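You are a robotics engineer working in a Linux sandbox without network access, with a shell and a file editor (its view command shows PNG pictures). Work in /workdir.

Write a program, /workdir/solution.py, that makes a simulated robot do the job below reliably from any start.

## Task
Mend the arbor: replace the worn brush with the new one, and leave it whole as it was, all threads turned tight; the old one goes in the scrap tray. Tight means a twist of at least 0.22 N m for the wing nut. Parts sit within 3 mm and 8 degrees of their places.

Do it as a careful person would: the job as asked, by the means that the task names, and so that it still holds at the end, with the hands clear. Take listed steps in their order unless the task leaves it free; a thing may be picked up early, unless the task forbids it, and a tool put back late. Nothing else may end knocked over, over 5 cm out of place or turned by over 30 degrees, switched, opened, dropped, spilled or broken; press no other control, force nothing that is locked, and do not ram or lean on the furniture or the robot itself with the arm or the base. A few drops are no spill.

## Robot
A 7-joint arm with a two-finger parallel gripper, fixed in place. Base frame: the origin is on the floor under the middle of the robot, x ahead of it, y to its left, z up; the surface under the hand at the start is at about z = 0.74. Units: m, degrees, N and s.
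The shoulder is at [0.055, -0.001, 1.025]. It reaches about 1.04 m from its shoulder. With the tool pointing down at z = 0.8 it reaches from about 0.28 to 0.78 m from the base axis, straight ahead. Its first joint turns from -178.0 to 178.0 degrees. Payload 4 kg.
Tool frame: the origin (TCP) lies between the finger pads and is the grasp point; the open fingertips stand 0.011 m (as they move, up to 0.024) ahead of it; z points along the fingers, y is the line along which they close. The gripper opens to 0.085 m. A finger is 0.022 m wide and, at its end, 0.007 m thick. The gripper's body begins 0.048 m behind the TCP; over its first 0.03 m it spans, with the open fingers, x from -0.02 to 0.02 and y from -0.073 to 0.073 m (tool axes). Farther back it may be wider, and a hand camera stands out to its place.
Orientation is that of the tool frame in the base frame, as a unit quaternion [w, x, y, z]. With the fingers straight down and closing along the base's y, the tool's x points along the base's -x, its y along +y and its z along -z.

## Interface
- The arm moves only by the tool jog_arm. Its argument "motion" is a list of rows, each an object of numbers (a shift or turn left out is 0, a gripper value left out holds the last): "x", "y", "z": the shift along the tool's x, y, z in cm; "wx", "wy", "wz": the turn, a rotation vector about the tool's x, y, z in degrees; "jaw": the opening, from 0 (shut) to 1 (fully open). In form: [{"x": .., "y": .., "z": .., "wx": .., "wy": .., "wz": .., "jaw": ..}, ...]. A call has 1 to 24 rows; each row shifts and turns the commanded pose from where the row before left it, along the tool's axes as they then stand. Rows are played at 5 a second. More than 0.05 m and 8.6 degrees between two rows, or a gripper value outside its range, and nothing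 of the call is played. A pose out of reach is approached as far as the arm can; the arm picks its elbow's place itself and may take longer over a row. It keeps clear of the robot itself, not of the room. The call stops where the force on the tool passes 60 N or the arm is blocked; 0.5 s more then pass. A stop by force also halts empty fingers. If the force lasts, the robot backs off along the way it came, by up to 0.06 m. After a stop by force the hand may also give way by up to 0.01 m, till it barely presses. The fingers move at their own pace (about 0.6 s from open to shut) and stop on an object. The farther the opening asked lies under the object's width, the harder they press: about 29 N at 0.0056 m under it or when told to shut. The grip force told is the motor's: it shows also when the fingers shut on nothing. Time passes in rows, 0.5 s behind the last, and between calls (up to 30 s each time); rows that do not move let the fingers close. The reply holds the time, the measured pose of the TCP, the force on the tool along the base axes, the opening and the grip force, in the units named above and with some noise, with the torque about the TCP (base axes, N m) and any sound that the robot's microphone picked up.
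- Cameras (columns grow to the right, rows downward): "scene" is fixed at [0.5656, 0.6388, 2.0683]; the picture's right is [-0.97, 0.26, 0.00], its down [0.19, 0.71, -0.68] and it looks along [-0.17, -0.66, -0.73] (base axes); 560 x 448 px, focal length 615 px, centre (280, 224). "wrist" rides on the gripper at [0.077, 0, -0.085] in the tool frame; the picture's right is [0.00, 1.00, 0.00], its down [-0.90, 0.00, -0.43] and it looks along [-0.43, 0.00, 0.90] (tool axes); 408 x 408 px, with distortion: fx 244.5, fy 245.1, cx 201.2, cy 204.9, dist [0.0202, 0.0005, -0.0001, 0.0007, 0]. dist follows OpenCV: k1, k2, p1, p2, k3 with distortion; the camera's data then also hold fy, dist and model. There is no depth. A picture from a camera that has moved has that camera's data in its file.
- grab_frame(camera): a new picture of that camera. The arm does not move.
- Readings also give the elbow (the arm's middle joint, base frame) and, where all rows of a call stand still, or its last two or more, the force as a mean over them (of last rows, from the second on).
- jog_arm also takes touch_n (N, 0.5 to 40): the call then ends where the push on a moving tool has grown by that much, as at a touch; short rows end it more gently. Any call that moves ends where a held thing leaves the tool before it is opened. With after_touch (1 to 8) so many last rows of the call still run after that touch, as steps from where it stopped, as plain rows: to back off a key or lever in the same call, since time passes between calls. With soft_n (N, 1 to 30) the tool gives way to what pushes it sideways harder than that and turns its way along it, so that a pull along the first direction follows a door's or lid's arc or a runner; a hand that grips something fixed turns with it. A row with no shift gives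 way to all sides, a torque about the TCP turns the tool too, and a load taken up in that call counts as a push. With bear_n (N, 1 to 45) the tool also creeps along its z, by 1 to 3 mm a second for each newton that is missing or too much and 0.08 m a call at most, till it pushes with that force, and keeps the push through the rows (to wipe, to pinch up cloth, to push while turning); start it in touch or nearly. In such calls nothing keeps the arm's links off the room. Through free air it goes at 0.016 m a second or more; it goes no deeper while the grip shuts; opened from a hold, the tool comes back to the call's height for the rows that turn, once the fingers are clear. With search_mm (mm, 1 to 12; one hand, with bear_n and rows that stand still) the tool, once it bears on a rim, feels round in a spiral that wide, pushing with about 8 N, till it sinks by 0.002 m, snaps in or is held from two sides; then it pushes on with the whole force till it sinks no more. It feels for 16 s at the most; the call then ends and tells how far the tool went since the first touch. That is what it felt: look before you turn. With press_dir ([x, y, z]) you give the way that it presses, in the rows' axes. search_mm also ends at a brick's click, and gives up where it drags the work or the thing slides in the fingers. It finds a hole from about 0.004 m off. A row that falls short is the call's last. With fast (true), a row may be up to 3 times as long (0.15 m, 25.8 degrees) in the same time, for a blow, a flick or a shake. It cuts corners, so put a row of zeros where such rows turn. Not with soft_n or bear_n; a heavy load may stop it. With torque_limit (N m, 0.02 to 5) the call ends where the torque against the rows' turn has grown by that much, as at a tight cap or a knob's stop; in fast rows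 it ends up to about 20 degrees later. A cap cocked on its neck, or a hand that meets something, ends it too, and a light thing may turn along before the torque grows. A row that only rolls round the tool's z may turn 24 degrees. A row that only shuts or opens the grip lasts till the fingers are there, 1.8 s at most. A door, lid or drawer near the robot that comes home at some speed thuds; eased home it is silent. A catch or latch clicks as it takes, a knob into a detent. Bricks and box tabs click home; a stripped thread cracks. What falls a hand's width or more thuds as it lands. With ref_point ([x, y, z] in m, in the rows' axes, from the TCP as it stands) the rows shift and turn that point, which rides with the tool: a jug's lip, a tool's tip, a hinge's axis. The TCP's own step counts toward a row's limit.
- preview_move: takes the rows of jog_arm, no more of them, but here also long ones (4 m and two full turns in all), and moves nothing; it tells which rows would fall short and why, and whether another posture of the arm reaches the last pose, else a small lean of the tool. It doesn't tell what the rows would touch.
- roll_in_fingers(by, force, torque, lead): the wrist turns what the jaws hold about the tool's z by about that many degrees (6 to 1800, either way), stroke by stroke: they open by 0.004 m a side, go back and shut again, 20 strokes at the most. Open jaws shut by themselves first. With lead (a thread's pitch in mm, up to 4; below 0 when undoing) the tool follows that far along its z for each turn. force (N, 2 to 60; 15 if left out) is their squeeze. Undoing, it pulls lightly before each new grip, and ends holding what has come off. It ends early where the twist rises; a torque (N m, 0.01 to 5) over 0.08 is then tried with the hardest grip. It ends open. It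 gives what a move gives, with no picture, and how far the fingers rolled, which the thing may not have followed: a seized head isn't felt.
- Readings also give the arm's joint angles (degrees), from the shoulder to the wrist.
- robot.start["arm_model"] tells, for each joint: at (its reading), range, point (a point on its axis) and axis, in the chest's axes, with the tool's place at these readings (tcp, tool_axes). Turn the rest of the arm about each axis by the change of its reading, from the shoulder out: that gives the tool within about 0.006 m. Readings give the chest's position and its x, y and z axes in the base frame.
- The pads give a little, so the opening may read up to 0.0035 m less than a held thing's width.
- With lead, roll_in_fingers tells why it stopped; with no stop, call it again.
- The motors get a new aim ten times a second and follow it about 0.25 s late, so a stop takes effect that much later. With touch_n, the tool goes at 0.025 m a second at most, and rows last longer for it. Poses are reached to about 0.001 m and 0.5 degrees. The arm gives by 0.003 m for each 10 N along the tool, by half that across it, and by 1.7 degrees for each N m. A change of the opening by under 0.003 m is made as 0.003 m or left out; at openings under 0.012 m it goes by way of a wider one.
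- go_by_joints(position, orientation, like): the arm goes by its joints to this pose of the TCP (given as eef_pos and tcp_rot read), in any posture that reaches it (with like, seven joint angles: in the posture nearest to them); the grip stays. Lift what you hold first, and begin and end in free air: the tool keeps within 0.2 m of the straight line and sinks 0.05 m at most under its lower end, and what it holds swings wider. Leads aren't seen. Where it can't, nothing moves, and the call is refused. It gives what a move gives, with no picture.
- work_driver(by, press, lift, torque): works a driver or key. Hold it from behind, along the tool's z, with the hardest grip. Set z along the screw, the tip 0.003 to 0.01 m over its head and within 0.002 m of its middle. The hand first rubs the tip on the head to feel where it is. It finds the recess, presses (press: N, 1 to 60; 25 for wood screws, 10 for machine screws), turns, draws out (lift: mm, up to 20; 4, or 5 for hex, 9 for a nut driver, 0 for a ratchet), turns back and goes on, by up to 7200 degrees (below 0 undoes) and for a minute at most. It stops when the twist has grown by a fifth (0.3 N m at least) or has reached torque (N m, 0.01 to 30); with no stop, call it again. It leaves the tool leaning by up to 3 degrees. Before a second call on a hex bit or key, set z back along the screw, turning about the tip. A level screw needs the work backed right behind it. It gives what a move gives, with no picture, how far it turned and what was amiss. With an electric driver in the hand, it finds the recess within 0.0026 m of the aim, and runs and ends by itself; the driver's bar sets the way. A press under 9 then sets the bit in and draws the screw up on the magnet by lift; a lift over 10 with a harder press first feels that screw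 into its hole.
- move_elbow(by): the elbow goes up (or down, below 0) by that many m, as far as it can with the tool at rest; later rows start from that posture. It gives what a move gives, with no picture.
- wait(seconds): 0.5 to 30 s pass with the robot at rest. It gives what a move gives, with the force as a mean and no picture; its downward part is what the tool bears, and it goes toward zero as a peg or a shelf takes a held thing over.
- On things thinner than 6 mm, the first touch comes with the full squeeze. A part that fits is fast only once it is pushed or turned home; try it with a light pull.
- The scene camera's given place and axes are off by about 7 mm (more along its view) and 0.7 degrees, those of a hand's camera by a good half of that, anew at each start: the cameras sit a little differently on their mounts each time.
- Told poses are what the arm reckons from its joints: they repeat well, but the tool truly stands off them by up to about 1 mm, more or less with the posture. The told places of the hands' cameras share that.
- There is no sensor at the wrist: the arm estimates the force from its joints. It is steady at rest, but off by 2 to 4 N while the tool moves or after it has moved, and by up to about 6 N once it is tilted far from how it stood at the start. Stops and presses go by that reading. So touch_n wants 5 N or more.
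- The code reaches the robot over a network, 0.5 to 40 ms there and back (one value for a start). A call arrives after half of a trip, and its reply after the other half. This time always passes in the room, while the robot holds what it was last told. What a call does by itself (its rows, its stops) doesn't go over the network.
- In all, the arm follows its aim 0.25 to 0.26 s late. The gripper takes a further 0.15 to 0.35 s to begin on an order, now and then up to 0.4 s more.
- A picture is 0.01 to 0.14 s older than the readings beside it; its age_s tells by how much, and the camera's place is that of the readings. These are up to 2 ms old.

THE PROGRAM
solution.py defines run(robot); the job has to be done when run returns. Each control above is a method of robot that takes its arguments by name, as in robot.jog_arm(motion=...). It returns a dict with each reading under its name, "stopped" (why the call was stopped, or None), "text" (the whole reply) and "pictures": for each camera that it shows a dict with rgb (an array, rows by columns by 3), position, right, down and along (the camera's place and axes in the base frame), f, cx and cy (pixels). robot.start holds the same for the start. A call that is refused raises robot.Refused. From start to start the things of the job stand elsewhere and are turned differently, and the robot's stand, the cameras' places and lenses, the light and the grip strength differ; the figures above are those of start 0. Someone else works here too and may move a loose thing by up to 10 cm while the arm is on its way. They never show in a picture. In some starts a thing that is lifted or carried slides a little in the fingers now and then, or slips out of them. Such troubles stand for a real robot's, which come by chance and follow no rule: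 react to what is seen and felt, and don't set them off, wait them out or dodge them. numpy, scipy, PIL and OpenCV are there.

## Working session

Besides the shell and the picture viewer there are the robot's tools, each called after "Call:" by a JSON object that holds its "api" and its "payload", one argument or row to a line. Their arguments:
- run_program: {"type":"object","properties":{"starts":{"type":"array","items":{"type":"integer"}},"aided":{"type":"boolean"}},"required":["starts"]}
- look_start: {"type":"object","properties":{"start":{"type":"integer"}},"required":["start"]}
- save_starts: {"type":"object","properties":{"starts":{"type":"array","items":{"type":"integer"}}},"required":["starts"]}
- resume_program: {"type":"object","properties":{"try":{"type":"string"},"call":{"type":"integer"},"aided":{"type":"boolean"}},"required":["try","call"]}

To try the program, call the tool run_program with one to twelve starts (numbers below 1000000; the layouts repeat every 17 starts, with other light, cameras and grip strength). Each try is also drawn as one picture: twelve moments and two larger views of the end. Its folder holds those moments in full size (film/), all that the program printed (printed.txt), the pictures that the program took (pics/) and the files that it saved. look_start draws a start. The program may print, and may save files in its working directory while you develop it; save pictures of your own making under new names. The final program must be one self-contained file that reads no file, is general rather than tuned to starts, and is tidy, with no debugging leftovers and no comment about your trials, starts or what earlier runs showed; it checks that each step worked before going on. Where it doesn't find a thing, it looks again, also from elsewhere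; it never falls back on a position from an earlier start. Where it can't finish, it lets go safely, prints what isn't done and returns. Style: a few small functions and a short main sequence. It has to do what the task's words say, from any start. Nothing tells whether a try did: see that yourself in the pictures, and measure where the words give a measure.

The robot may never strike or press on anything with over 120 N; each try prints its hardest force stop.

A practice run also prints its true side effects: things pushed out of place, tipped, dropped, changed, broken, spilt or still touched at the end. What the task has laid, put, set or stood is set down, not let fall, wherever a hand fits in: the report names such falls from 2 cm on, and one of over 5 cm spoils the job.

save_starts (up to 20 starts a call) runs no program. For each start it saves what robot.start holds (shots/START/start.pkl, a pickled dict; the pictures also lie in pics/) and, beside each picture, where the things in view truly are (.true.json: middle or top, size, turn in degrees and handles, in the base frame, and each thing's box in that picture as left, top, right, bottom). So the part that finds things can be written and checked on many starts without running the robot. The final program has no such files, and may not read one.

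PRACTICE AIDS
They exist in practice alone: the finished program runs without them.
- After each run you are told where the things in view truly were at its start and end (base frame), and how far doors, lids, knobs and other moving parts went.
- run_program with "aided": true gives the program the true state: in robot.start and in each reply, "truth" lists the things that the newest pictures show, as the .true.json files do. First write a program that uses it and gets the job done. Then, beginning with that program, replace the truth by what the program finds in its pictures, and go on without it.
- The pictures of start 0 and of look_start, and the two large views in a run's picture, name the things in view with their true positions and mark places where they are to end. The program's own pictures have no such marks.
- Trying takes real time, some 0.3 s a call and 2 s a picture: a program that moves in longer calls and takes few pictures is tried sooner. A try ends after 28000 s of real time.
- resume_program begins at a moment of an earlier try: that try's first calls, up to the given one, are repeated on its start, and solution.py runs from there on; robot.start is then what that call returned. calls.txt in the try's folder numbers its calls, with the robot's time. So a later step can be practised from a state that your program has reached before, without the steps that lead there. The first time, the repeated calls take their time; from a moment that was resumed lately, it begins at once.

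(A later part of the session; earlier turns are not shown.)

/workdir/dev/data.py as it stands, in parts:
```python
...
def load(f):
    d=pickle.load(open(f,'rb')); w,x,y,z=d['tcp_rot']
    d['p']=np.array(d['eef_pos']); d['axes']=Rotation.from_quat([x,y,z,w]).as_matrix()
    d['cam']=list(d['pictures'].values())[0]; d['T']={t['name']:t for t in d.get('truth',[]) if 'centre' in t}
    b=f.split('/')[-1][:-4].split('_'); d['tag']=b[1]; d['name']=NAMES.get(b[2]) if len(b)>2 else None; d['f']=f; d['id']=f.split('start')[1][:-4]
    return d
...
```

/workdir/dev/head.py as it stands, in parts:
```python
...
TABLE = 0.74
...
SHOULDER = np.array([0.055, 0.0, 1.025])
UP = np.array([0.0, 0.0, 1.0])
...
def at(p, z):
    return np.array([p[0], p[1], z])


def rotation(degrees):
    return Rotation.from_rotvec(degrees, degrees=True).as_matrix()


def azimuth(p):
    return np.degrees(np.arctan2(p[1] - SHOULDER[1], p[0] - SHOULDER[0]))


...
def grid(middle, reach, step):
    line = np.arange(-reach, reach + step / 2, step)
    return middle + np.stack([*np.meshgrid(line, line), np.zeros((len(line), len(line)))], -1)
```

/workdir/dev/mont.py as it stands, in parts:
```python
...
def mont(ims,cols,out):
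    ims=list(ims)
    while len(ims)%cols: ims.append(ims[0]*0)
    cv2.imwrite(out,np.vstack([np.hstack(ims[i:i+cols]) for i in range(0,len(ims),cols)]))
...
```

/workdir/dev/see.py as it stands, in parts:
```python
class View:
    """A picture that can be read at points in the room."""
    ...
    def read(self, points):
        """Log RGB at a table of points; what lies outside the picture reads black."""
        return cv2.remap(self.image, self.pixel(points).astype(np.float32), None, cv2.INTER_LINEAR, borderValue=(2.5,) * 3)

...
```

```bash
cd /workdir; cat dev/ex8.py; cat dev/head.py; cat dev/see.py
```

```text
def project(cam,P):
    d=np.asarray(P,float)-cam['position']; x=d@cam['right']; y=d@cam['down']; z=d@cam['along']
    x=x/z;y=y/z
    if 'dist' in cam:
        k1,k2,p1,p2,k3=cam['dist']; r2=x*x+y*y; g=1+k1*r2+k2*r2*r2+k3*r2**3
        x,y=x*g+2*p1*x*y+p2*(r2+2*x*x), y*g+p1*(r2+2*y*y)+2*p2*x*y
    return np.stack([cam['cx']+cam['f']*x,cam['cy']+cam.get('fy',cam['f'])*y],-1)
def ortho(cam,c,z,half,res):
    g=np.arange(-half,half+1e-9,res)
    P=np.stack([*np.meshgrid(c[0]+g,c[1]+g),np.full((len(g),)*2,z)],-1)
    m=project(cam,P).astype(np.float32)
    return cv2.remap(cam['rgb'],m[...,0],m[...,1],cv2.INTER_LINEAR).astype(np.float32),P
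def spots(cam,c):
    im,P=ortho(cam,c,.74,.35,.004); im=cv2.GaussianBlur(im,(0,0),1)+4
    u=np.log(im[...,0]/im[...,1]); v=np.log(im[...,2]/im[...,1]); L=np.log(im[...,1])
    w=(u>.08)&(u<.6)&(v<-.1)
    free=w&(abs(u-np.median(u[w]))<.09)&(abs(v-np.median(v[w]))<.15)&(L<np.median(L[w])+.4)
    free=cv2.medianBlur(free.astype(np.uint8),3)
    d=cv2.distanceTransform(free,cv2.DIST_L2,5)*.004
    r=np.hypot(P[...,0]-SHOULDER[0],P[...,1]); da=np.hypot(P[...,0]-c[0],P[...,1]-c[1])
    ok=(d>.055)&(r>.30)&(r<.66)&(da>.14)
    out=[]
    for k in range(4):
        i=np.unravel_index(np.argmin(np.where(ok,da-.5*np.minimum(d,.08),9)),ok.shape); out.append(P[i]); LOG('spot',P[i],ok[i],d[i],da[i])
        if not ok[i]: SAY('NO SPOT',k)
        ok&=np.linalg.norm(P-out[-1],axis=-1)>.09
    return out
N=[0]; KNOWN={}
HALF={'wing nut':.0103}
def snap(a,tag,part=None,cam='wrist'):
    g=a.robot.grab_frame(camera=cam)
    pickle.dump({**a.reply,**g},open(f'f{N[0]:03d}_{tag}_{part.name.split()[0] if part else ""}.pkl','wb')); N[0]+=1
    a.cam=g['pictures'][cam]; now={}
    for t in g['truth']:
        if 'centre' in t: KNOWN[t['name']]=now[t['name']]=t
    t=now.get(part.name) if part else None
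    if part: LOG('   SNAP',N[0]-1,tag,part.name,t and (t['centre'],t['yaw'],t['tilt'],'inhand',((np.array(t['centre'])-a.p)@a.axes*1000).round(1).tolist()))
    return t
def foot(t,part): return np.array(t['centre'])-UP*HALF.get(part.name,part.height/2)
def survey(a,c,tag,part=None,back=.13):
    p=at(c,1.08)-rotation(UP*azimuth(c))@[back,0,0]
    a.travel(at(a.aim,max(a.aim[2],CARRY))); a.travel(p,180,lean=25,opening=.085); return snap(a,tag,part)
def held(a,part,tag):
    t=snap(a,tag,part)
    if abs(a.width-part.width)>.004 or t is None or np.linalg.norm(np.array(t['centre'])-a.p)>.04:
        SAY('LOST',part.name,tag,a.reply['time_s'],a.width,t and (t['centre'],t['tilt']),'hand',a.p); return None
    off=(foot(t,part)-a.p)@a.axes
    if tag=='gripped': a.first=off,t['tilt']
    elif np.linalg.norm(off-a.first[0])>.0018 or abs(t['tilt']-a.first[1])>2: SAY('SLID',part.name,tag,(a.first[0]*1000).round(1),(off*1000).round(1),a.first[1],t['tilt']); a.first=off,t['tilt']
    return off
def opening(part): return .053 if part is NUT else part.width+.013
def wing_turn(t,p): return (t['yaw']-azimuth(p)-90)%180+90
def pick(a,part,c):
    for k in range(5):
        a.shift(at(a.aim,max(a.aim[2],CARRY)))
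        a.travel(at(c,CARRY),180,opening=.085); t=snap(a,'far',part)
        if t is None: t=survey(a,c,'search',part,.05)
        if t is None: raise Stuck('lost '+part.name)
        if np.linalg.norm(foot(t,part)[:2]-c[:2])>.004: SAY('MOVED far',part.name,c.round(3),t['centre'],t['yaw'],t['tilt'])
        c=foot(t,part); turn=wing_turn(t,c) if part is NUT else (180,135,225,100,260)[k]
        if t['tilt']>30 and t['tilt']<150:
            for tn in (90,180,270): a.travel(at(c,CARRY),tn); a.travel(at(c,c[2]+.075)); snap(a,'fallen',part); a.travel(at(c,CARRY))
            raise Stuck('fallen '+part.name)
        a.travel(at(c,CARRY),turn,opening=opening(part)); a.travel(at(c,c[2]+.07)); t=snap(a,'near',part)
        if t is None or np.linalg.norm(foot(t,part)-c)>.004: SAY('MOVED near',part.name,c.round(3),t and t['centre']); continue
        p=c-a.aim_axes[:,2]*(part.bite+fingertip(part.width))
        a.shift(p+UP*.025)
        if a.lower(p[2]): snap(a,'blocked',part); SAY('BLOCKED',part.name,a.p-p); continue
        t=snap(a,'around',part)
        if t is None or np.linalg.norm(foot(t,part)-c)>.004: SAY('MOVED around',part.name,c.round(3),t and t['centre']); continue
        a.grip(0)
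        if held(a,part,'gripped') is None: a.grip(opening(part)); continue
        a.shift(a.aim+UP*.03,.01)
        if held(a,part,'lifted') is None: continue
        a.shift(at(a.aim,CARRY)); return
    raise Stuck('pick '+part.name)
def set_down(a,part,c,turn=180):
    a.travel(at(c,CARRY),turn); off=held(a,part,'carried')
    if off is None: return False
    p=c-a.aim_axes@off; a.shift(p+UP*.012); 
    if held(a,part,'overspot') is None: return False
    a.lower(p[2]-.008); a.grip(opening(part)); a.shift(a.aim+UP*.05); t=snap(a,'parked',part); a.shift(at(a.aim,CARRY))
    if t['tilt']>2 or np.linalg.norm(foot(t,part)-c)>.003: SAY('PARKED OFF',part.name,c.round(3),t['centre'],t['tilt'])
    return True
def take(a,part,c):
    a.travel(at(c,CARRY),180,opening=opening(part)); snap(a,'onarbor',part)
    z=part.seat+part.bite+fingertip(part.width); a.shift(at(c,z+.02))
    if a.lower(z): SAY('BLOCKED arbor',part.name,a.p[2]-z)
    a.grip(0); held(a,part,'gripped'); a.shift(at(c,TIP+.03),.006); a.shift(at(c,CARRY)); return held(a,part,'lifted') is not None
def mount(a,part,c,turn=180):
    a.travel(at(c,CARRY),turn); off=held(a,part,'overarbor')
    if off is None: return False
    p=at(c,TIP)-a.aim_axes@off; a.shift(p+UP*.004); off=held(a,part,'attip')
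    if off is None: return False
    p=at(c,TIP)-a.aim_axes@off; a.shift(p+UP*.003)
    seat=TIP-.003 if part is NUT else part.seat
    a.lower(p[2]+seat-TIP-.003); rest=a.p[2]-p[2]+TIP
    LOG('   rest',rest,seat)
    if rest>seat+.0018:
        snap(a,'stuck',part)
        a.follow([(a.aim,a.aim_axes)]*2,bear_n=8,search_mm=4); SAY('SEARCH',part.name,round(rest,4),a.reply['text'].split('\n')[-1][:200])
        a.lower(p[2]+seat-TIP-.003)
    snap(a,'seated',part)
    if part is NUT: return True
    a.grip(opening(part)); a.shift(at(c,CARRY)); t=snap(a,'mounted',part)
    if abs(foot(t,part)[2]-part.seat)>.002: SAY('NOT SEATED',part.name,t['centre'],t['tilt'])
    return True
def unscrew(a,c,turn):
    a.travel(at(c,.905),turn,opening=opening(NUT)); a.shift(at(c,NUT.seat+NUT.bite+fingertip(NUT.width)))
    for k in range(18):
        if a.grip(0)>.02: SAY('wide grip',k,a.width)
        angle=270-a.turn(); a.roll(angle,angle/360*PITCH)
        if k>=8:
            z,p=a.p[2],a.aim; a.shift(p+UP*.003)
            if a.p[2]-z>.0017: SAY('strokes',k+1); held(a,NUT,'gripped'); a.shift(at(c,CARRY),.01); return held(a,NUT,'lifted') is not None
            a.shift(p)
        a.grip(opening(NUT)); a.roll(-180)
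    raise Stuck('nut')
def screw(a,c):
    free=[]
    for k in range(20):
        angle=90-a.turn()
        if not a.roll(angle,angle/360*PITCH,torque_limit=.45):
            base=np.median(free) if free else 0; tight=False
            while a.turn()>80 and not tight:
                a.roll(-4); lag=Rotation.from_matrix(a.axes @ a.aim_axes.T).as_rotvec(degrees=True)[2]
                tight=a.reply['wrist_torque'][2]-base>.6 and lag>1.1
            SAY('stop',k,round(base,2),a.reply['wrist_torque'][2],round(lag,2),a.width,tight)
            if tight: break
        else: free.append(a.reply['wrist_torque'][2])
        a.grip(opening(NUT)); a.roll(180)
        if k==0: snap(a,'started',NUT); a.shift(at(c,TIP-.0035+NUT.bite+fingertip(NUT.width)))
        if a.grip(0)>.02: SAY('wide grip',k,a.width)
    a.grip(opening(NUT)); a.shift(at(c,CARRY)); t=snap(a,'end',NUT); SAY('end',t['centre'],t['yaw'])
def run(robot):
    a=Arm(robot)
    for t in robot.start['truth']:
        if 'centre' in t: KNOWN[t['name']]=t
    c=np.array(KNOWN['wing nut']['centre']); a.unfold(c); snap(a,'scene',cam='scene')
    survey(a,c,'survey'); S=spots(a.cam,c)
    a.travel(at(c,.98),180); t=snap(a,'arbor',NUT); SAY('nut',t['centre'],t['yaw'])
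    for turn,z in ((180,.905),(270,.925),(90,.905)):
        a.travel(at(c,z),turn); snap(a,'cal',NUT)
    try:
        ok=unscrew(a,c,wing_turn(t,c))
        for part,spot in ((NUT,S[0]),(WASHER,S[1]),(BRASS,S[2]),(WORN,None)):
            if part is not NUT: ok=take(a,part,c)
            turn=180
            if part is WORN:
                t=KNOWN['scrap tray']; spot=at(t['centre'],.744); turn=(t['yaw']+90-azimuth(spot)-90)%180+90
            while not (ok and set_down(a,part,spot,turn)):
                pick(a,part,at(a.p,TABLE)); ok=True
        a.travel(at(c,CARRY),180); snap(a,'bare')
        for part,spot in ((NEW,foot(KNOWN['new brush'],NEW)),(BRASS,S[2]),(WASHER,S[1]),(NUT,S[0])):
            pick(a,part,spot)
            if part is NEW and (KNOWN['new brush']['tilt']>2 or a.aim_axes[2,2]>-.9995):
                SAY('relay'); set_down(a,part,S[3]); pick(a,part,S[3])
            while not mount(a,part,c,270 if part is NUT else 180): pick(a,part,at(a.p,TABLE))
        screw(a,c)
    except Stuck as e: SAY('STUCK',e)
    SAY('time',a.reply['time_s'])
"""Replace the worn brush on the arbor with the new one and tighten the wing nut again."""
from collections import namedtuple

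import cv2
import numpy as np
from scipy.optimize import least_squares
from scipy.spatial.transform import Rotation

TABLE = 0.74
TIP = TABLE + 0.128     # upper end of the arbor
CARRY = TABLE + 0.185   # at this height of the hand a held part clears the arbor
PITCH = 0.00125
SHOULDER = np.array([0.055, 0.0, 1.025])
UP = np.array([0.0, 0.0, 1.0])
CIRCLE = np.array([[np.cos(a), np.sin(a), 0.0] for a in np.linspace(0, 2 * np.pi, 32, endpoint=False)])

# Colours as log(red / green), log(blue / green).
COLOURS = dict(grey=(0.0, 0.02), green=(-0.25, -0.15), wood=(0.21, -0.26), gold=(0.18, -0.8),
               rust=(0.5, -0.42), red=(0.68, -0.06), blue=(-0.32, 0.39))

# A round edge, in mm: its radius, the heights over the part's foot at which its near and far
# halves show, and the mix of log red, green and blue that is higher inside it than outside.
Edge = namedtuple('Edge', 'radius near far mix')
BORE = Edge(4.2, 12, 12, (-0.5, -0.5, 0))

# width: between the jaws; seat: height of its foot on the arbor; bite: fingertips over its foot.
Part = namedtuple('Part', 'name width seat bite colour rim bore')
NUT = Part('wing nut', 0.015, TABLE + 0.118, 0.002, 'grey', Edge(6.5, 10.5, 10.5, (0, 0, 1)), Edge(4.2, 10.5, 10.5, (0, 0, -1)))
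WASHER = Part('clamp washer', 0.032, TABLE + 0.112, 0.0015, 'grey', Edge(16, 0, 6, (-1, 0, 0)), None)
BRASS = Part('brass brush', 0.058, TABLE + 0.1, 0.0025, 'gold', Edge(28, 6, 8, (0, 1, -1)), BORE)
WORN = Part('worn brush', 0.058, TABLE + 0.088, 0.002, 'rust', Edge(17.4, 10, 10, (1, 0, 0)), BORE)
NEW = Part('new brush', 0.058, TABLE + 0.088, 0.002, 'blue', Edge(17.4, 10, 10, (-1, 0, 1)), BORE)
BACKING = WASHER._replace(name='backing washer', seat=TABLE + 0.082)


class Stuck(Exception):
    """The job cannot go on."""


def at(p, z):
    return np.array([p[0], p[1], z])


def rotation(degrees):
    return Rotation.from_rotvec(degrees, degrees=True).as_matrix()


def azimuth(p):
    return np.degrees(np.arctan2(p[1] - SHOULDER[1], p[0] - SHOULDER[0]))


def apart(p, q):
    """Level distance."""
    return np.linalg.norm((p - q)[..., :2], axis=-1)


def grid(middle, reach, step):
    line = np.arange(-reach, reach + step / 2, step)
    return middle + np.stack([*np.meshgrid(line, line), np.zeros((len(line), len(line)))], -1)


class View:
    """A picture that can be read at points in the room."""

    def __init__(self, camera, mount=np.zeros(6)):
        self.camera = camera
        self.image = np.log(camera['rgb'].astype(np.float32) + 12)
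        self.remount(mount)

    def remount(self, mount):
        """Correct the camera's told place by a shift (mm) and a turn (degrees) in its own axes."""
        axes = np.array([self.camera[name] for name in ('right', 'down', 'along')]).T
        self.position = self.camera['position'] + axes @ mount[:3] / 1000
        self.axes = axes @ rotation(mount[3:])

    def pixel(self, points):
        camera, local = self.camera, (points - self.position) @ self.axes
        depth = np.maximum(local[..., 2], 0.01)
        x, y = local[..., 0] / depth, local[..., 1] / depth
        k1, k2, p1, p2, k3 = camera.get('dist', np.zeros(5))
        r = x * x + y * y
        gain = 1 + r * (k1 + r * (k2 + r * k3))
        u, v = x * gain + 2 * p1 * x * y + p2 * (r + 2 * x * x), y * gain + p1 * (r + 2 * y * y) + 2 * p2 * x * y
        return np.stack([camera['cx'] + camera['f'] * u, camera['cy'] + camera.get('fy', camera['f']) * v], -1)

    def read(self, points):
        """Log RGB at a table of points; what lies outside the picture reads black."""
        return cv2.remap(self.image, self.pixel(points).astype(np.float32), None, cv2.INTER_LINEAR, borderValue=(2.5,) * 3)

    def shows(self, points, *colours):
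        pixels = self.read(points)
        chroma = pixels[..., None, ::2] - pixels[..., None, 1:2]
        nearest = np.linalg.norm(chroma - np.float32(list(COLOURS.values())), axis=-1).argmin(-1)
        return np.isin(nearest, [list(COLOURS).index(colour) for colour in colours])

    def contrast(self, edge, feet):
        """How well the edge shows for each of the given places of the part's foot."""
        heights = np.where(CIRCLE @ (self.position - feet.mean(0)) > 0, edge.near, edge.far)[:, None] * UP
        span = 2.5 if edge.radius > 20 else 1.0
        inner, outer = (self.read(feet[:, None] + (CIRCLE * (edge.radius + side) + heights) / 1000) for side in (-span, span))
        step = (inner - outer) @ np.float32(edge.mix)
        return (step / np.sqrt(np.abs(step) + 0.05)).mean(1)


def locate(view, part, guess, reach, mounted=False):
    """The foot of the part, if it shows within reach of the guess and at its height."""
    feet = grid(guess, reach, 0.0015).reshape(-1, 3)
    face = CIRCLE[::2] * min(0.012, part.rim.radius / 1200) + UP * part.rim.far / 1000
    feet = feet[view.shows(feet[:, None] + face, part.colour).mean(1) > 0.55]
    if not len(feet):
        return None
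    edges = [part.rim] if part.bore is None or mounted and part is not NUT else [part.rim, part.bore]
    foot = feet[sum(view.contrast(edge, feet) for edge in edges).argmax()]
    feet = grid(foot, 0.0016, 0.0001).reshape(-1, 3)
    scores = np.array([view.contrast(edge, feet) for edge in edges])
    best = scores.sum(0).argmax()
    locate.s = scores[:, best]
    return feet[best]


def calibrate(views, feet):
    """The camera's true mount and the nut's place, from where the nut shows in several views."""
    ring = UP * NUT.rim.far / 1000
    seen = [view.pixel(foot + ring) for view, foot in zip(views, feet)]

    def misfit(x):
        for view in views:
            view.remount(x[:6])
        errors = [view.pixel(feet[0] + ring + at(x[6:], 0) / 1000) - pixel for view, pixel in zip(views, seen)]
        return np.concatenate([x[:3] / 3, x[3:6] / 0.3, np.ravel(errors) / 0.4])

    fit = least_squares(misfit, np.zeros(8))
    calibrate.r = fit.fun[6:] * .4
    return fit.x[:6], feet[0] + at(fit.x[6:], 0) / 1000


def patch(view, colour, middle, reach):
    """Middle, sides and direction of the long side of the largest patch of that colour."""
    points = grid(middle, reach, 0.003)
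    mask = cv2.medianBlur(view.shows(points, colour).astype(np.uint8), 5)
    count, labels, stats, _ = cv2.connectedComponentsWithStats(cv2.dilate(mask, np.ones((5, 5), np.uint8)))
    if count < 2:
        return None
    inside = points[(labels == 1 + stats[1:, cv2.CC_STAT_AREA].argmax()) & (mask > 0)]
    centre, sides, angle = cv2.minAreaRect(np.float32(inside[:, :2] * 1000))
    return at(np.array(centre) / 1000, middle[2]), np.sort(sides) / 1000, angle + 90 * (sides[0] < sides[1])
```

```bash
cd /workdir; cat dev/lib.py dev/data.py dev/t3.py dev/show.py; ls runs/014_start3 | head -80; cat runs/014_start3/printed.txt | head -50
```

```text
exec(open('/workdir/dev/head.py').read()); exec(open('/workdir/dev/see.py').read())
from data import *
PARTS={p.name:p for p in (NUT,WASHER,BRASS,WORN,NEW)}
HALF={'wing nut':.0103,'clamp washer':.003}
def foot(t): return np.array(t['centre'])-UP*HALF.get(t['name'],.006)
def cal(r,first=2):
    ds=[load(f) for f in sorted(glob.glob(r+'/f00[%d-5]*'%first))]; c0=at(ds[-1]['T']['wing nut']['centre'],NUT.seat)
    vs=[View(d['cam']) for d in ds]; m,c=calibrate(vs,[locate(v,NUT,c0,.014,True) for v in vs]); return m,c,c0
import glob,pickle,numpy as np,cv2
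from scipy.spatial.transform import Rotation
NAMES={'wing':'wing nut','clamp':'clamp washer','brass':'brass brush','worn':'worn brush','new':'new brush'}
def load(f):
    d=pickle.load(open(f,'rb')); w,x,y,z=d['tcp_rot']
    d['p']=np.array(d['eef_pos']); d['axes']=Rotation.from_quat([x,y,z,w]).as_matrix()
    d['cam']=list(d['pictures'].values())[0]; d['T']={t['name']:t for t in d.get('truth',[]) if 'centre' in t}
    b=f.split('/')[-1][:-4].split('_'); d['tag']=b[1]; d['name']=NAMES.get(b[2]) if len(b)>2 else None; d['f']=f; d['id']=f.split('start')[1][:-4]
    return d
def files(pat): return sorted(glob.glob('/workdir/runs/'+pat+'.pkl'))
from lib import *
import collections,json,sys
E=collections.defaultdict(list)
for r in sorted(glob.glob('/workdir/runs/01[24]_*')):
    m,c,c0=cal(r,int(sys.argv[1])); print(r[-8:],m.round(2),((c-c0)*1000).round(1),abs(calibrate.r).max().round(2))
    for f in sorted(glob.glob(r+'/f0*.pkl'))[2:]:
        d=load(f); n=d['name']
        if not n or n not in d['T']: continue
        v=View(d['cam'],m); p=PARTS[n]; t=foot(d['T'][n]); mounted=apart(t,c0)<.003 and t[2]<TIP-.002
        if mounted and n!='wing nut' and d['tag']!='stuck': t[2]=p.seat
        x=locate(v,p,t,.012,mounted)
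        key=(n,d['tag'],bool(mounted))
        if x is None: print('NONE',d['id']); continue
        e=(x-t-(c-c0))@d['axes']*1000
        E[key].append([*e[:2],*np.resize(locate.s,2)])
        if np.hypot(*e[:2])>2: print('BAD',d['id'],e.round(1),locate.s.round(2),d['T'][n]['tilt'])
for k in sorted(E):
    x=np.array(E[k]); print(k,len(x),'mean',x[:,:2].mean(0).round(1),'sd',x[:,:2].std(0).round(1),'min score',x[:,2:].min(0).round(2),'med',np.median(x[:,2:],0).round(2))
import sys,glob,pickle,cv2,numpy as np
from mont import mont
cols=int(sys.argv[1]); sc=float(sys.argv[2]); ims=[]
for pat in sys.argv[3:]:
    for f in sorted(glob.glob('/workdir/runs/'+pat+'.pkl')):
        d=pickle.load(open(f,'rb'))
        if 'wrist' not in d['pictures']: continue
        a=cv2.resize(d['pictures']['wrist']['rgb'][...,::-1],None,fx=sc,fy=sc,interpolation=cv2.INTER_CUBIC)
        cv2.putText(a,f.split('start')[1][:-4],(5,15),0,.5,(255,0,0),2); ims.append(a)
mont(ims,cols,'/workdir/m.png'); print(len(ims))
calls.txt
f000_scene_.pkl
f001_survey_.pkl
f002_arbor_wing.pkl
f003_cal_wing.pkl
f004_cal_wing.pkl
f005_cal_wing.pkl
f006_gripped_wing.pkl
f007_lifted_wing.pkl
f008_carried_wing.pkl
f009_overspot_wing.pkl
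f010_parked_wing.pkl
f011_onarbor_clamp.pkl
f012_gripped_clamp.pkl
f013_lifted_clamp.pkl
f014_carried_clamp.pkl
f015_overspot_clamp.pkl
f016_parked_clamp.pkl
f017_onarbor_brass.pkl
f018_gripped_brass.pkl
f019_lifted_brass.pkl
f020_carried_brass.pkl
f021_overspot_brass.pkl
f022_far_brass.pkl
f023_near_brass.pkl
f024_around_brass.pkl
f025_gripped_brass.pkl
f026_lifted_brass.pkl
f027_carried_brass.pkl
f028_overspot_brass.pkl
f029_parked_brass.pkl
f030_onarbor_worn.pkl
f031_gripped_worn.pkl
f032_lifted_worn.pkl
f033_carried_worn.pkl
f034_overspot_worn.pkl
f035_parked_worn.pkl
f036_bare_.pkl
f037_far_new.pkl
f038_near_new.pkl
f039_around_new.pkl
f040_gripped_new.pkl
f041_lifted_new.pkl
f042_overarbor_new.pkl
f043_attip_new.pkl
f044_stuck_new.pkl
f045_seated_new.pkl
f046_mounted_new.pkl
f047_far_brass.pkl
f048_near_brass.pkl
f049_around_brass.pkl
f050_gripped_brass.pkl
f051_lifted_brass.pkl
f052_overarbor_brass.pkl
f053_attip_brass.pkl
f054_stuck_brass.pkl
f055_seated_brass.pkl
f056_mounted_brass.pkl
f057_far_clamp.pkl
f058_near_clamp.pkl
f059_around_clamp.pkl
f060_gripped_clamp.pkl
f061_lifted_clamp.pkl
f062_overarbor_clamp.pkl
f063_attip_clamp.pkl
f064_seated_clamp.pkl
f065_mounted_clamp.pkl
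f066_far_wing.pkl
f067_near_wing.pkl
f068_around_wing.pkl
f069_gripped_wing.pkl
f070_lifted_wing.pkl
f071_overarbor_wing.pkl
f072_attip_wing.pkl
f073_seated_wing.pkl
f074_started_wing.pkl
f075_end_wing.pkl
film
film.png
log.txt
nut [0.26, -0.445, 0.868] -127.0
strokes 13
LOST brass brush overspot 196.6 0.0 ([0.385, -0.507, 0.746], 0) hand [ 0.3856 -0.5065  0.7759]
SEARCH new brush 0.8525 stopped in row 2: it sank and bears again, or is held from two sides; the commanded pose is now the measured one
SEARCH brass brush 0.8517 stopped in row 2: it sank and bears again, or is held from two sides; the commanded pose is now the measured one
stop 12 -0.1 0.67 1.63 0.0154 True
end [0.26, -0.445, 0.868] 9.0
time 462.5
```

```bash
cd /workdir; cat dev/mont.py dev/zoom.py dev/t4.py; ls shots | head -50; ls shots/0; python3 dev/show.py 4 0.9 '014_start3/f001*' '014_start5/f001*' '014_start7/f001*' '014_start12/f001*' '014_start14/f001*' '014_start16/f001*' '012_start1/f001*' '014_start3/f002*'
```

```text
import sys,glob,cv2,numpy as np
def mont(ims,cols,out):
    ims=list(ims)
    while len(ims)%cols: ims.append(ims[0]*0)
    cv2.imwrite(out,np.vstack([np.hstack(ims[i:i+cols]) for i in range(0,len(ims),cols)]))
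if __name__=='__main__':
    d=sys.argv[1]; cols=int(sys.argv[2]); sc=float(sys.argv[3])
    fs=sorted(glob.glob(d+'/pics/*wrist.png'))
    if len(sys.argv)>4: fs=fs[int(sys.argv[4]):int(sys.argv[5])]
    ims=[]
    for f in fs:
        a=cv2.resize(cv2.imread(f),None,fx=sc,fy=sc,interpolation=cv2.INTER_CUBIC); cv2.putText(a,f.split('/')[-1][:3],(5,20),0,.7,(0,0,255),2); ims.append(a)
    mont(ims,cols,'m.png')
import sys; from data import *; from cam import project; from mont import mont
half=int(sys.argv[1]); ims=[]
runs=sorted(glob.glob('/workdir/runs/'+sys.argv[2]))
for r in runs:
    for pat in sys.argv[3:]:
        k=0
        if ':' in pat: pat,k=pat.split(':'); k=int(k)
        d=load(sorted(glob.glob(r+'/f*_'+pat+'.pkl'))[k]); u,v=project(d['cam'],d['T'][d['name']]['centre'])
        a=cv2.getRectSubPix(d['cam']['rgb'],(2*half,2*half),(round(u),round(v)))
        a=cv2.resize(a[...,::-1],(224,224),interpolation=cv2.INTER_CUBIC); cv2.putText(a,d['id'],(2,12),0,.4,(255,0,0),1); ims.append(a)
mont(ims,len(sys.argv)-3,'/workdir/m.png')
from lib import *
import sys
r='/workdir/runs/014_start12'
m,c,c0=cal(r)
for f in sorted(glob.glob(r+'/f0*.pkl'))[2:]:
    d=load(f); n=d['name']
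    if not n or n not in d['T']: continue
    v=View(d['cam'],m); p=PARTS[n]; t=foot(d['T'][n]); mounted=apart(t,c0)<.003 and t[2]<TIP-.002
    x=locate(v,p,t,.012,mounted)
    if x is None: continue
    print(d['id'],((x-t-(c-c0))@d['axes']*1000).round(1)[:2],((x-d['p'])@d['axes']*1000).round(1),d['cam']['age_s'] if 'age_s' in d['cam'] else '')
0
1
10
11
12
13
14
15
16
17
18
19
2
20
21
22
23
24
25
26
27
28
29
3
30
31
32
33
39
4
5
56
6
7
73
8
9
pics
start.pkl
8
```

View /workdir/m.png

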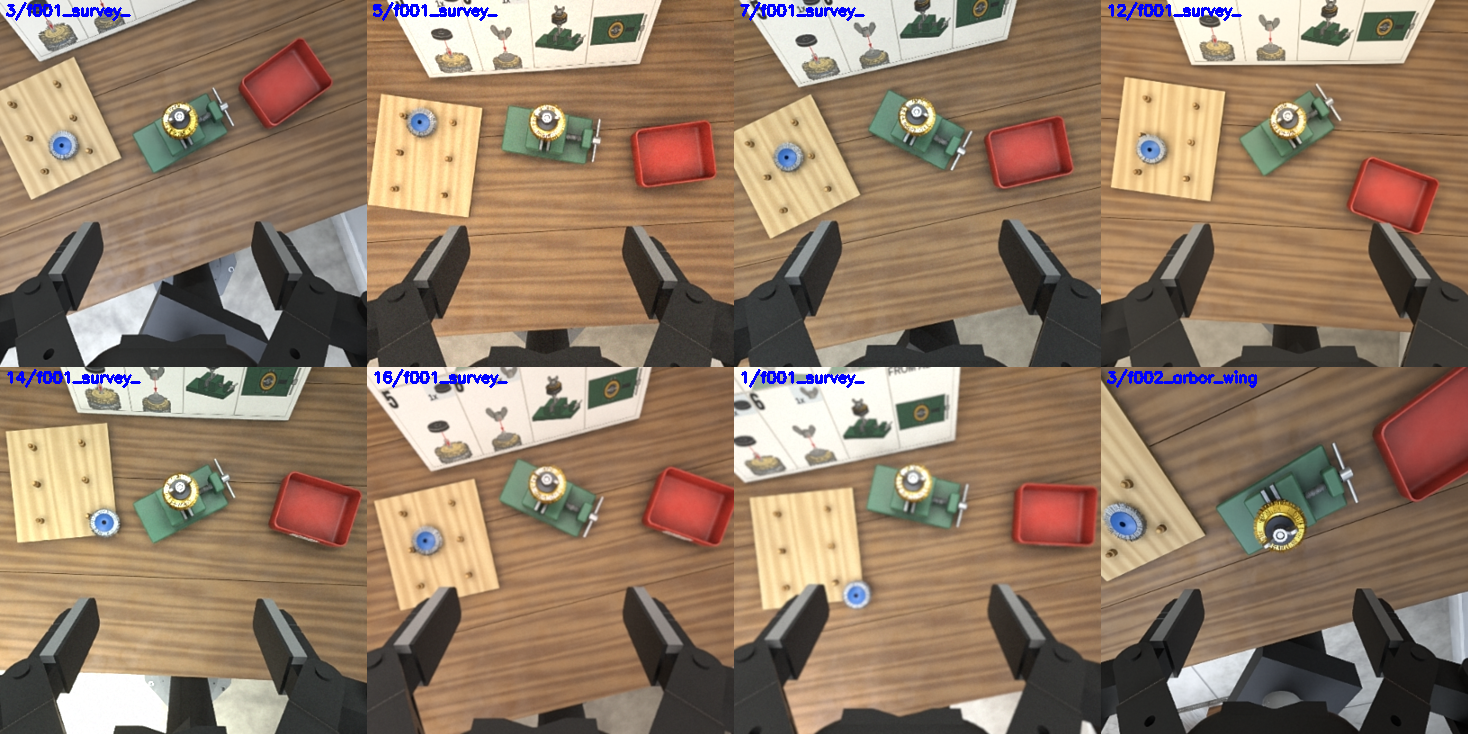

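View /workdir/start0/pics/000_scene.png

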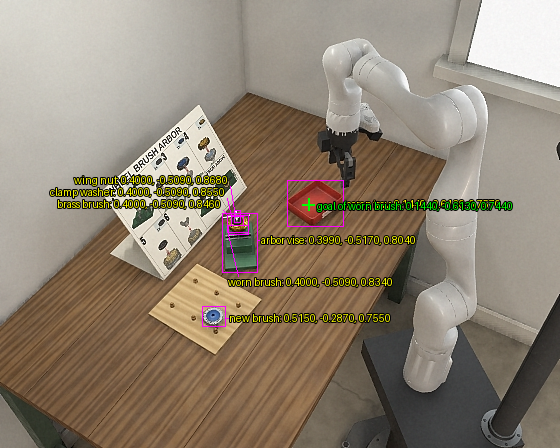

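```bash
cd /workdir; ls shots/0/pics; python3 - <<'E'
import json,glob,numpy as np
for s in range(17):
    T={}
    for f in glob.glob(f'shots/{s}/pics/*.true.json'):
        j=json.load(open(f)); j=j if isinstance(j,list) else j.get('things',j)
        for t in j:
            if 'centre' in t: T[t['name']]=t
    def pr(n):
        if n not in T: return '-'
        c=T[n]['centre']; return '%.2f/%4.0f/%.3f'%(np.hypot(c[0]-.055,c[1]),np.degrees(np.arctan2(c[1],c[0]-.055)),c[2])
    print(s,[pr(n) for n in ('wing nut','new brush','scrap tray')],T.get('new brush',{}).get('tilt'))
print(T.keys()); print(T['scrap tray'],T['arbor vise'])
E
cat runs/01[24]*/log.txt | grep -o "stopped.*" | sed 's/[0-9.]\+/N/g' | sort | uniq -c; cat runs/01[24]*/log.txt | grep -v "^>>\|SNAP\|rest\|spot" | awk '{ $1=""; print }' | grep -o "el [0-9.]* [-0-9.]* .*" | cut -d' ' -f4- | sed 's/[0-9.]\+/N/g' | sort | uniq -c | sort -rn | head
```

```text
000_scene.json
000_scene.png
000_scene.true.json
000_wrist.json
000_wrist.png
000_wrist.true.json
0 ['0.61/ -56/0.868', '0.54/ -32/0.755', '0.62/ -82/0.757'] 0
1 ['0.63/ -57/0.868', '0.45/ -43/0.755', '0.65/ -81/0.757'] 0
2 ['0.39/ -68/0.868', '0.52/ -31/0.755', '0.59/ -70/0.757'] 0
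3 ['0.49/ -65/0.868', '0.52/ -39/0.755', '-'] 0
4 ['0.46/ -61/0.868', '0.59/ -31/0.755', '-'] 0
5 ['0.67/  -4/0.868', '0.74/  16/0.755', '-'] 0
6 ['0.52/  -3/0.868', '0.50/  24/0.755', '-'] 0
7 ['0.59/ -57/0.868', '0.60/ -32/0.755', '-'] 0
8 ['0.56/ -47/0.868', '0.62/ -23/0.755', '-'] 0
9 ['0.64/ -56/0.868', '0.68/ -36/0.755', '-'] 0
10 ['0.58/ -43/0.868', '0.70/ -23/0.755', '-'] 0
11 ['0.57/ -48/0.868', '0.54/ -27/0.755', '-'] 0
12 ['0.63/ -42/0.868', '0.65/ -18/0.757', '0.55/ -64/0.757'] 8
13 ['0.49/   2/0.868', '0.60/  22/0.757', '-'] 8
14 ['0.64/ -43/0.868', '0.62/ -29/0.757', '-'] 10
15 ['0.36/ -27/0.868', '0.54/   1/0.755', '0.55/ -41/0.757'] 0
16 ['0.68/ -59/0.868', '0.64/ -38/0.755', '-'] 0
dict_keys(['arbor vise', 'new brush', 'brass brush', 'clamp washer', 'wing nut', 'worn brush'])
      9 stopped in row N: it sank and bears again, or is held from two sides;   
      9 stopped in row N: it sank and bears again, or is held from two sides; the commanded pose is now the measured one
     27 stopped in row N: the force on the tool changed by as much as was ask  
     19 stopped in row N: the force on the tool changed by as much as was aske  
      2 stopped in row N: the held thing left the tool; the commanded pose is   
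      1 stopped in row N: the torque grew by the amount asked; the commanded   
      6 stopped in row N: the torque grew by the amount asked; the commanded p  
     27 stopped in row N: the force on the tool changed by as much as was ask
     19 stopped in row N: the force on the tool changed by as much as was aske
      9 stopped in row N: it sank and bears again, or is held from two sides;
      6 stopped in row N: the torque grew by the amount asked; the commanded p
      2 stopped in row N: the held thing left the tool; the commanded pose is
      1 stopped in row N: the torque grew by the amount asked; the commandedTraceback (most recent call last):
  File "<stdin>", line 12, in <module>
KeyError: 'scrap tray'
```

```bash
cd /workdir/dev; python3 zoom.py 36 '014_start[1357]*' arbor_wing cal_wing:0 cal_wing:1 far_wing near_wing around_wing lifted_wing:1
```

```text
(no output)
```

View /workdir/m.png

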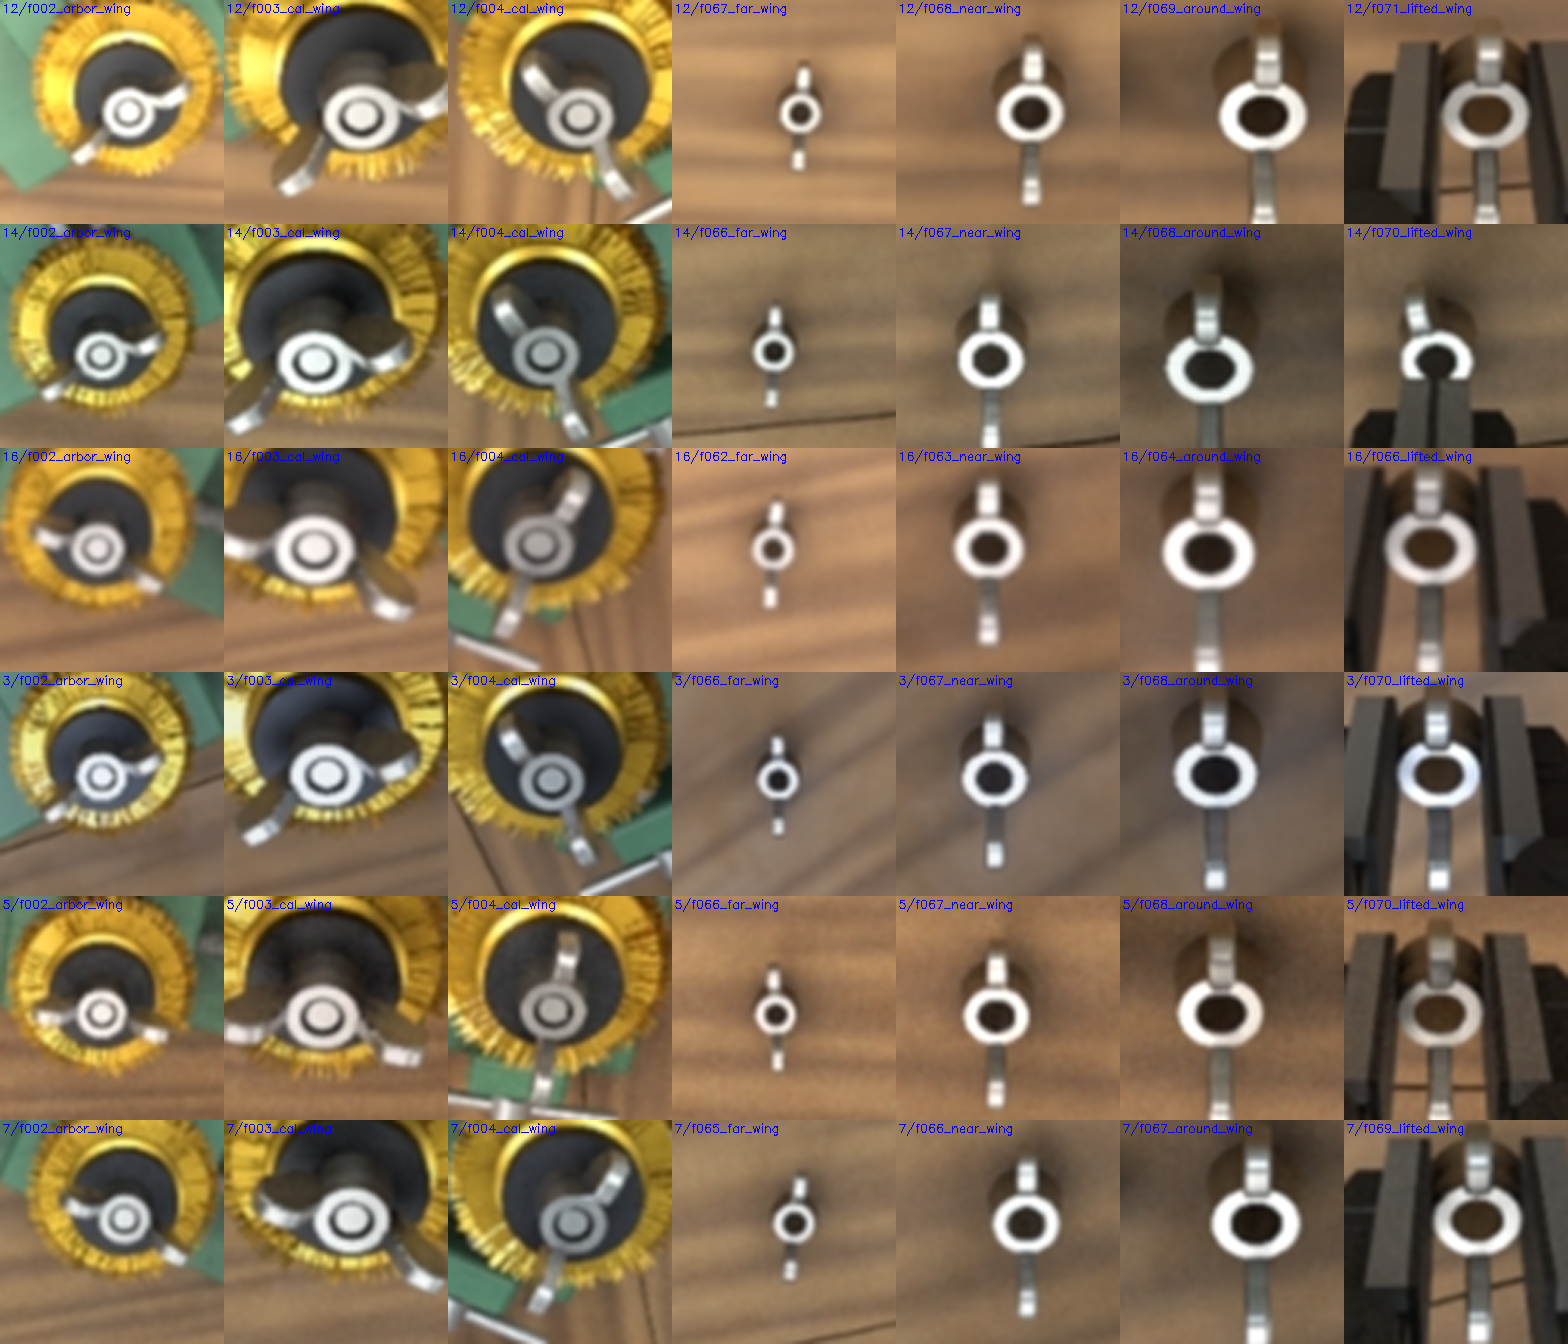

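```bash
cd /workdir/dev; cat > t5.py <<'E'
from lib import *
from mont import mont
ims=[]
for s in range(17):
    st=pickle.load(open(f'/workdir/shots/{s}/start.pkl','rb')); v=View(st['pictures']['scene'])
    import json
    T={t['name']:t for f in glob.glob(f'/workdir/shots/{s}/pics/*.true.json') for t in (lambda j: j if isinstance(j,list) else j['things'])(json.load(open(f))) if 'centre' in t}
    c=np.array(T['wing nut']['centre']); R=rotation(UP*(azimuth(c)-90))
    g=grid(np.zeros(3),.45,.003); g=g[::-1]
    P=at(SHOULDER,TABLE)+(g+[0,.5,0])@R.T
    a=np.clip(np.exp(v.read(P))-12,0,255).astype(np.uint8)[...,::-1].copy()
    for r in (.3,.66): cv2.circle(a,(150,317),int(r/.003),(255,0,0),1)
    cv2.putText(a,str(s),(5,20),0,.7,(0,0,255),2); ims.append(a)
mont(ims,5,'/workdir/m.png')
E
python3 t5.py
```

```text
(no output)
```

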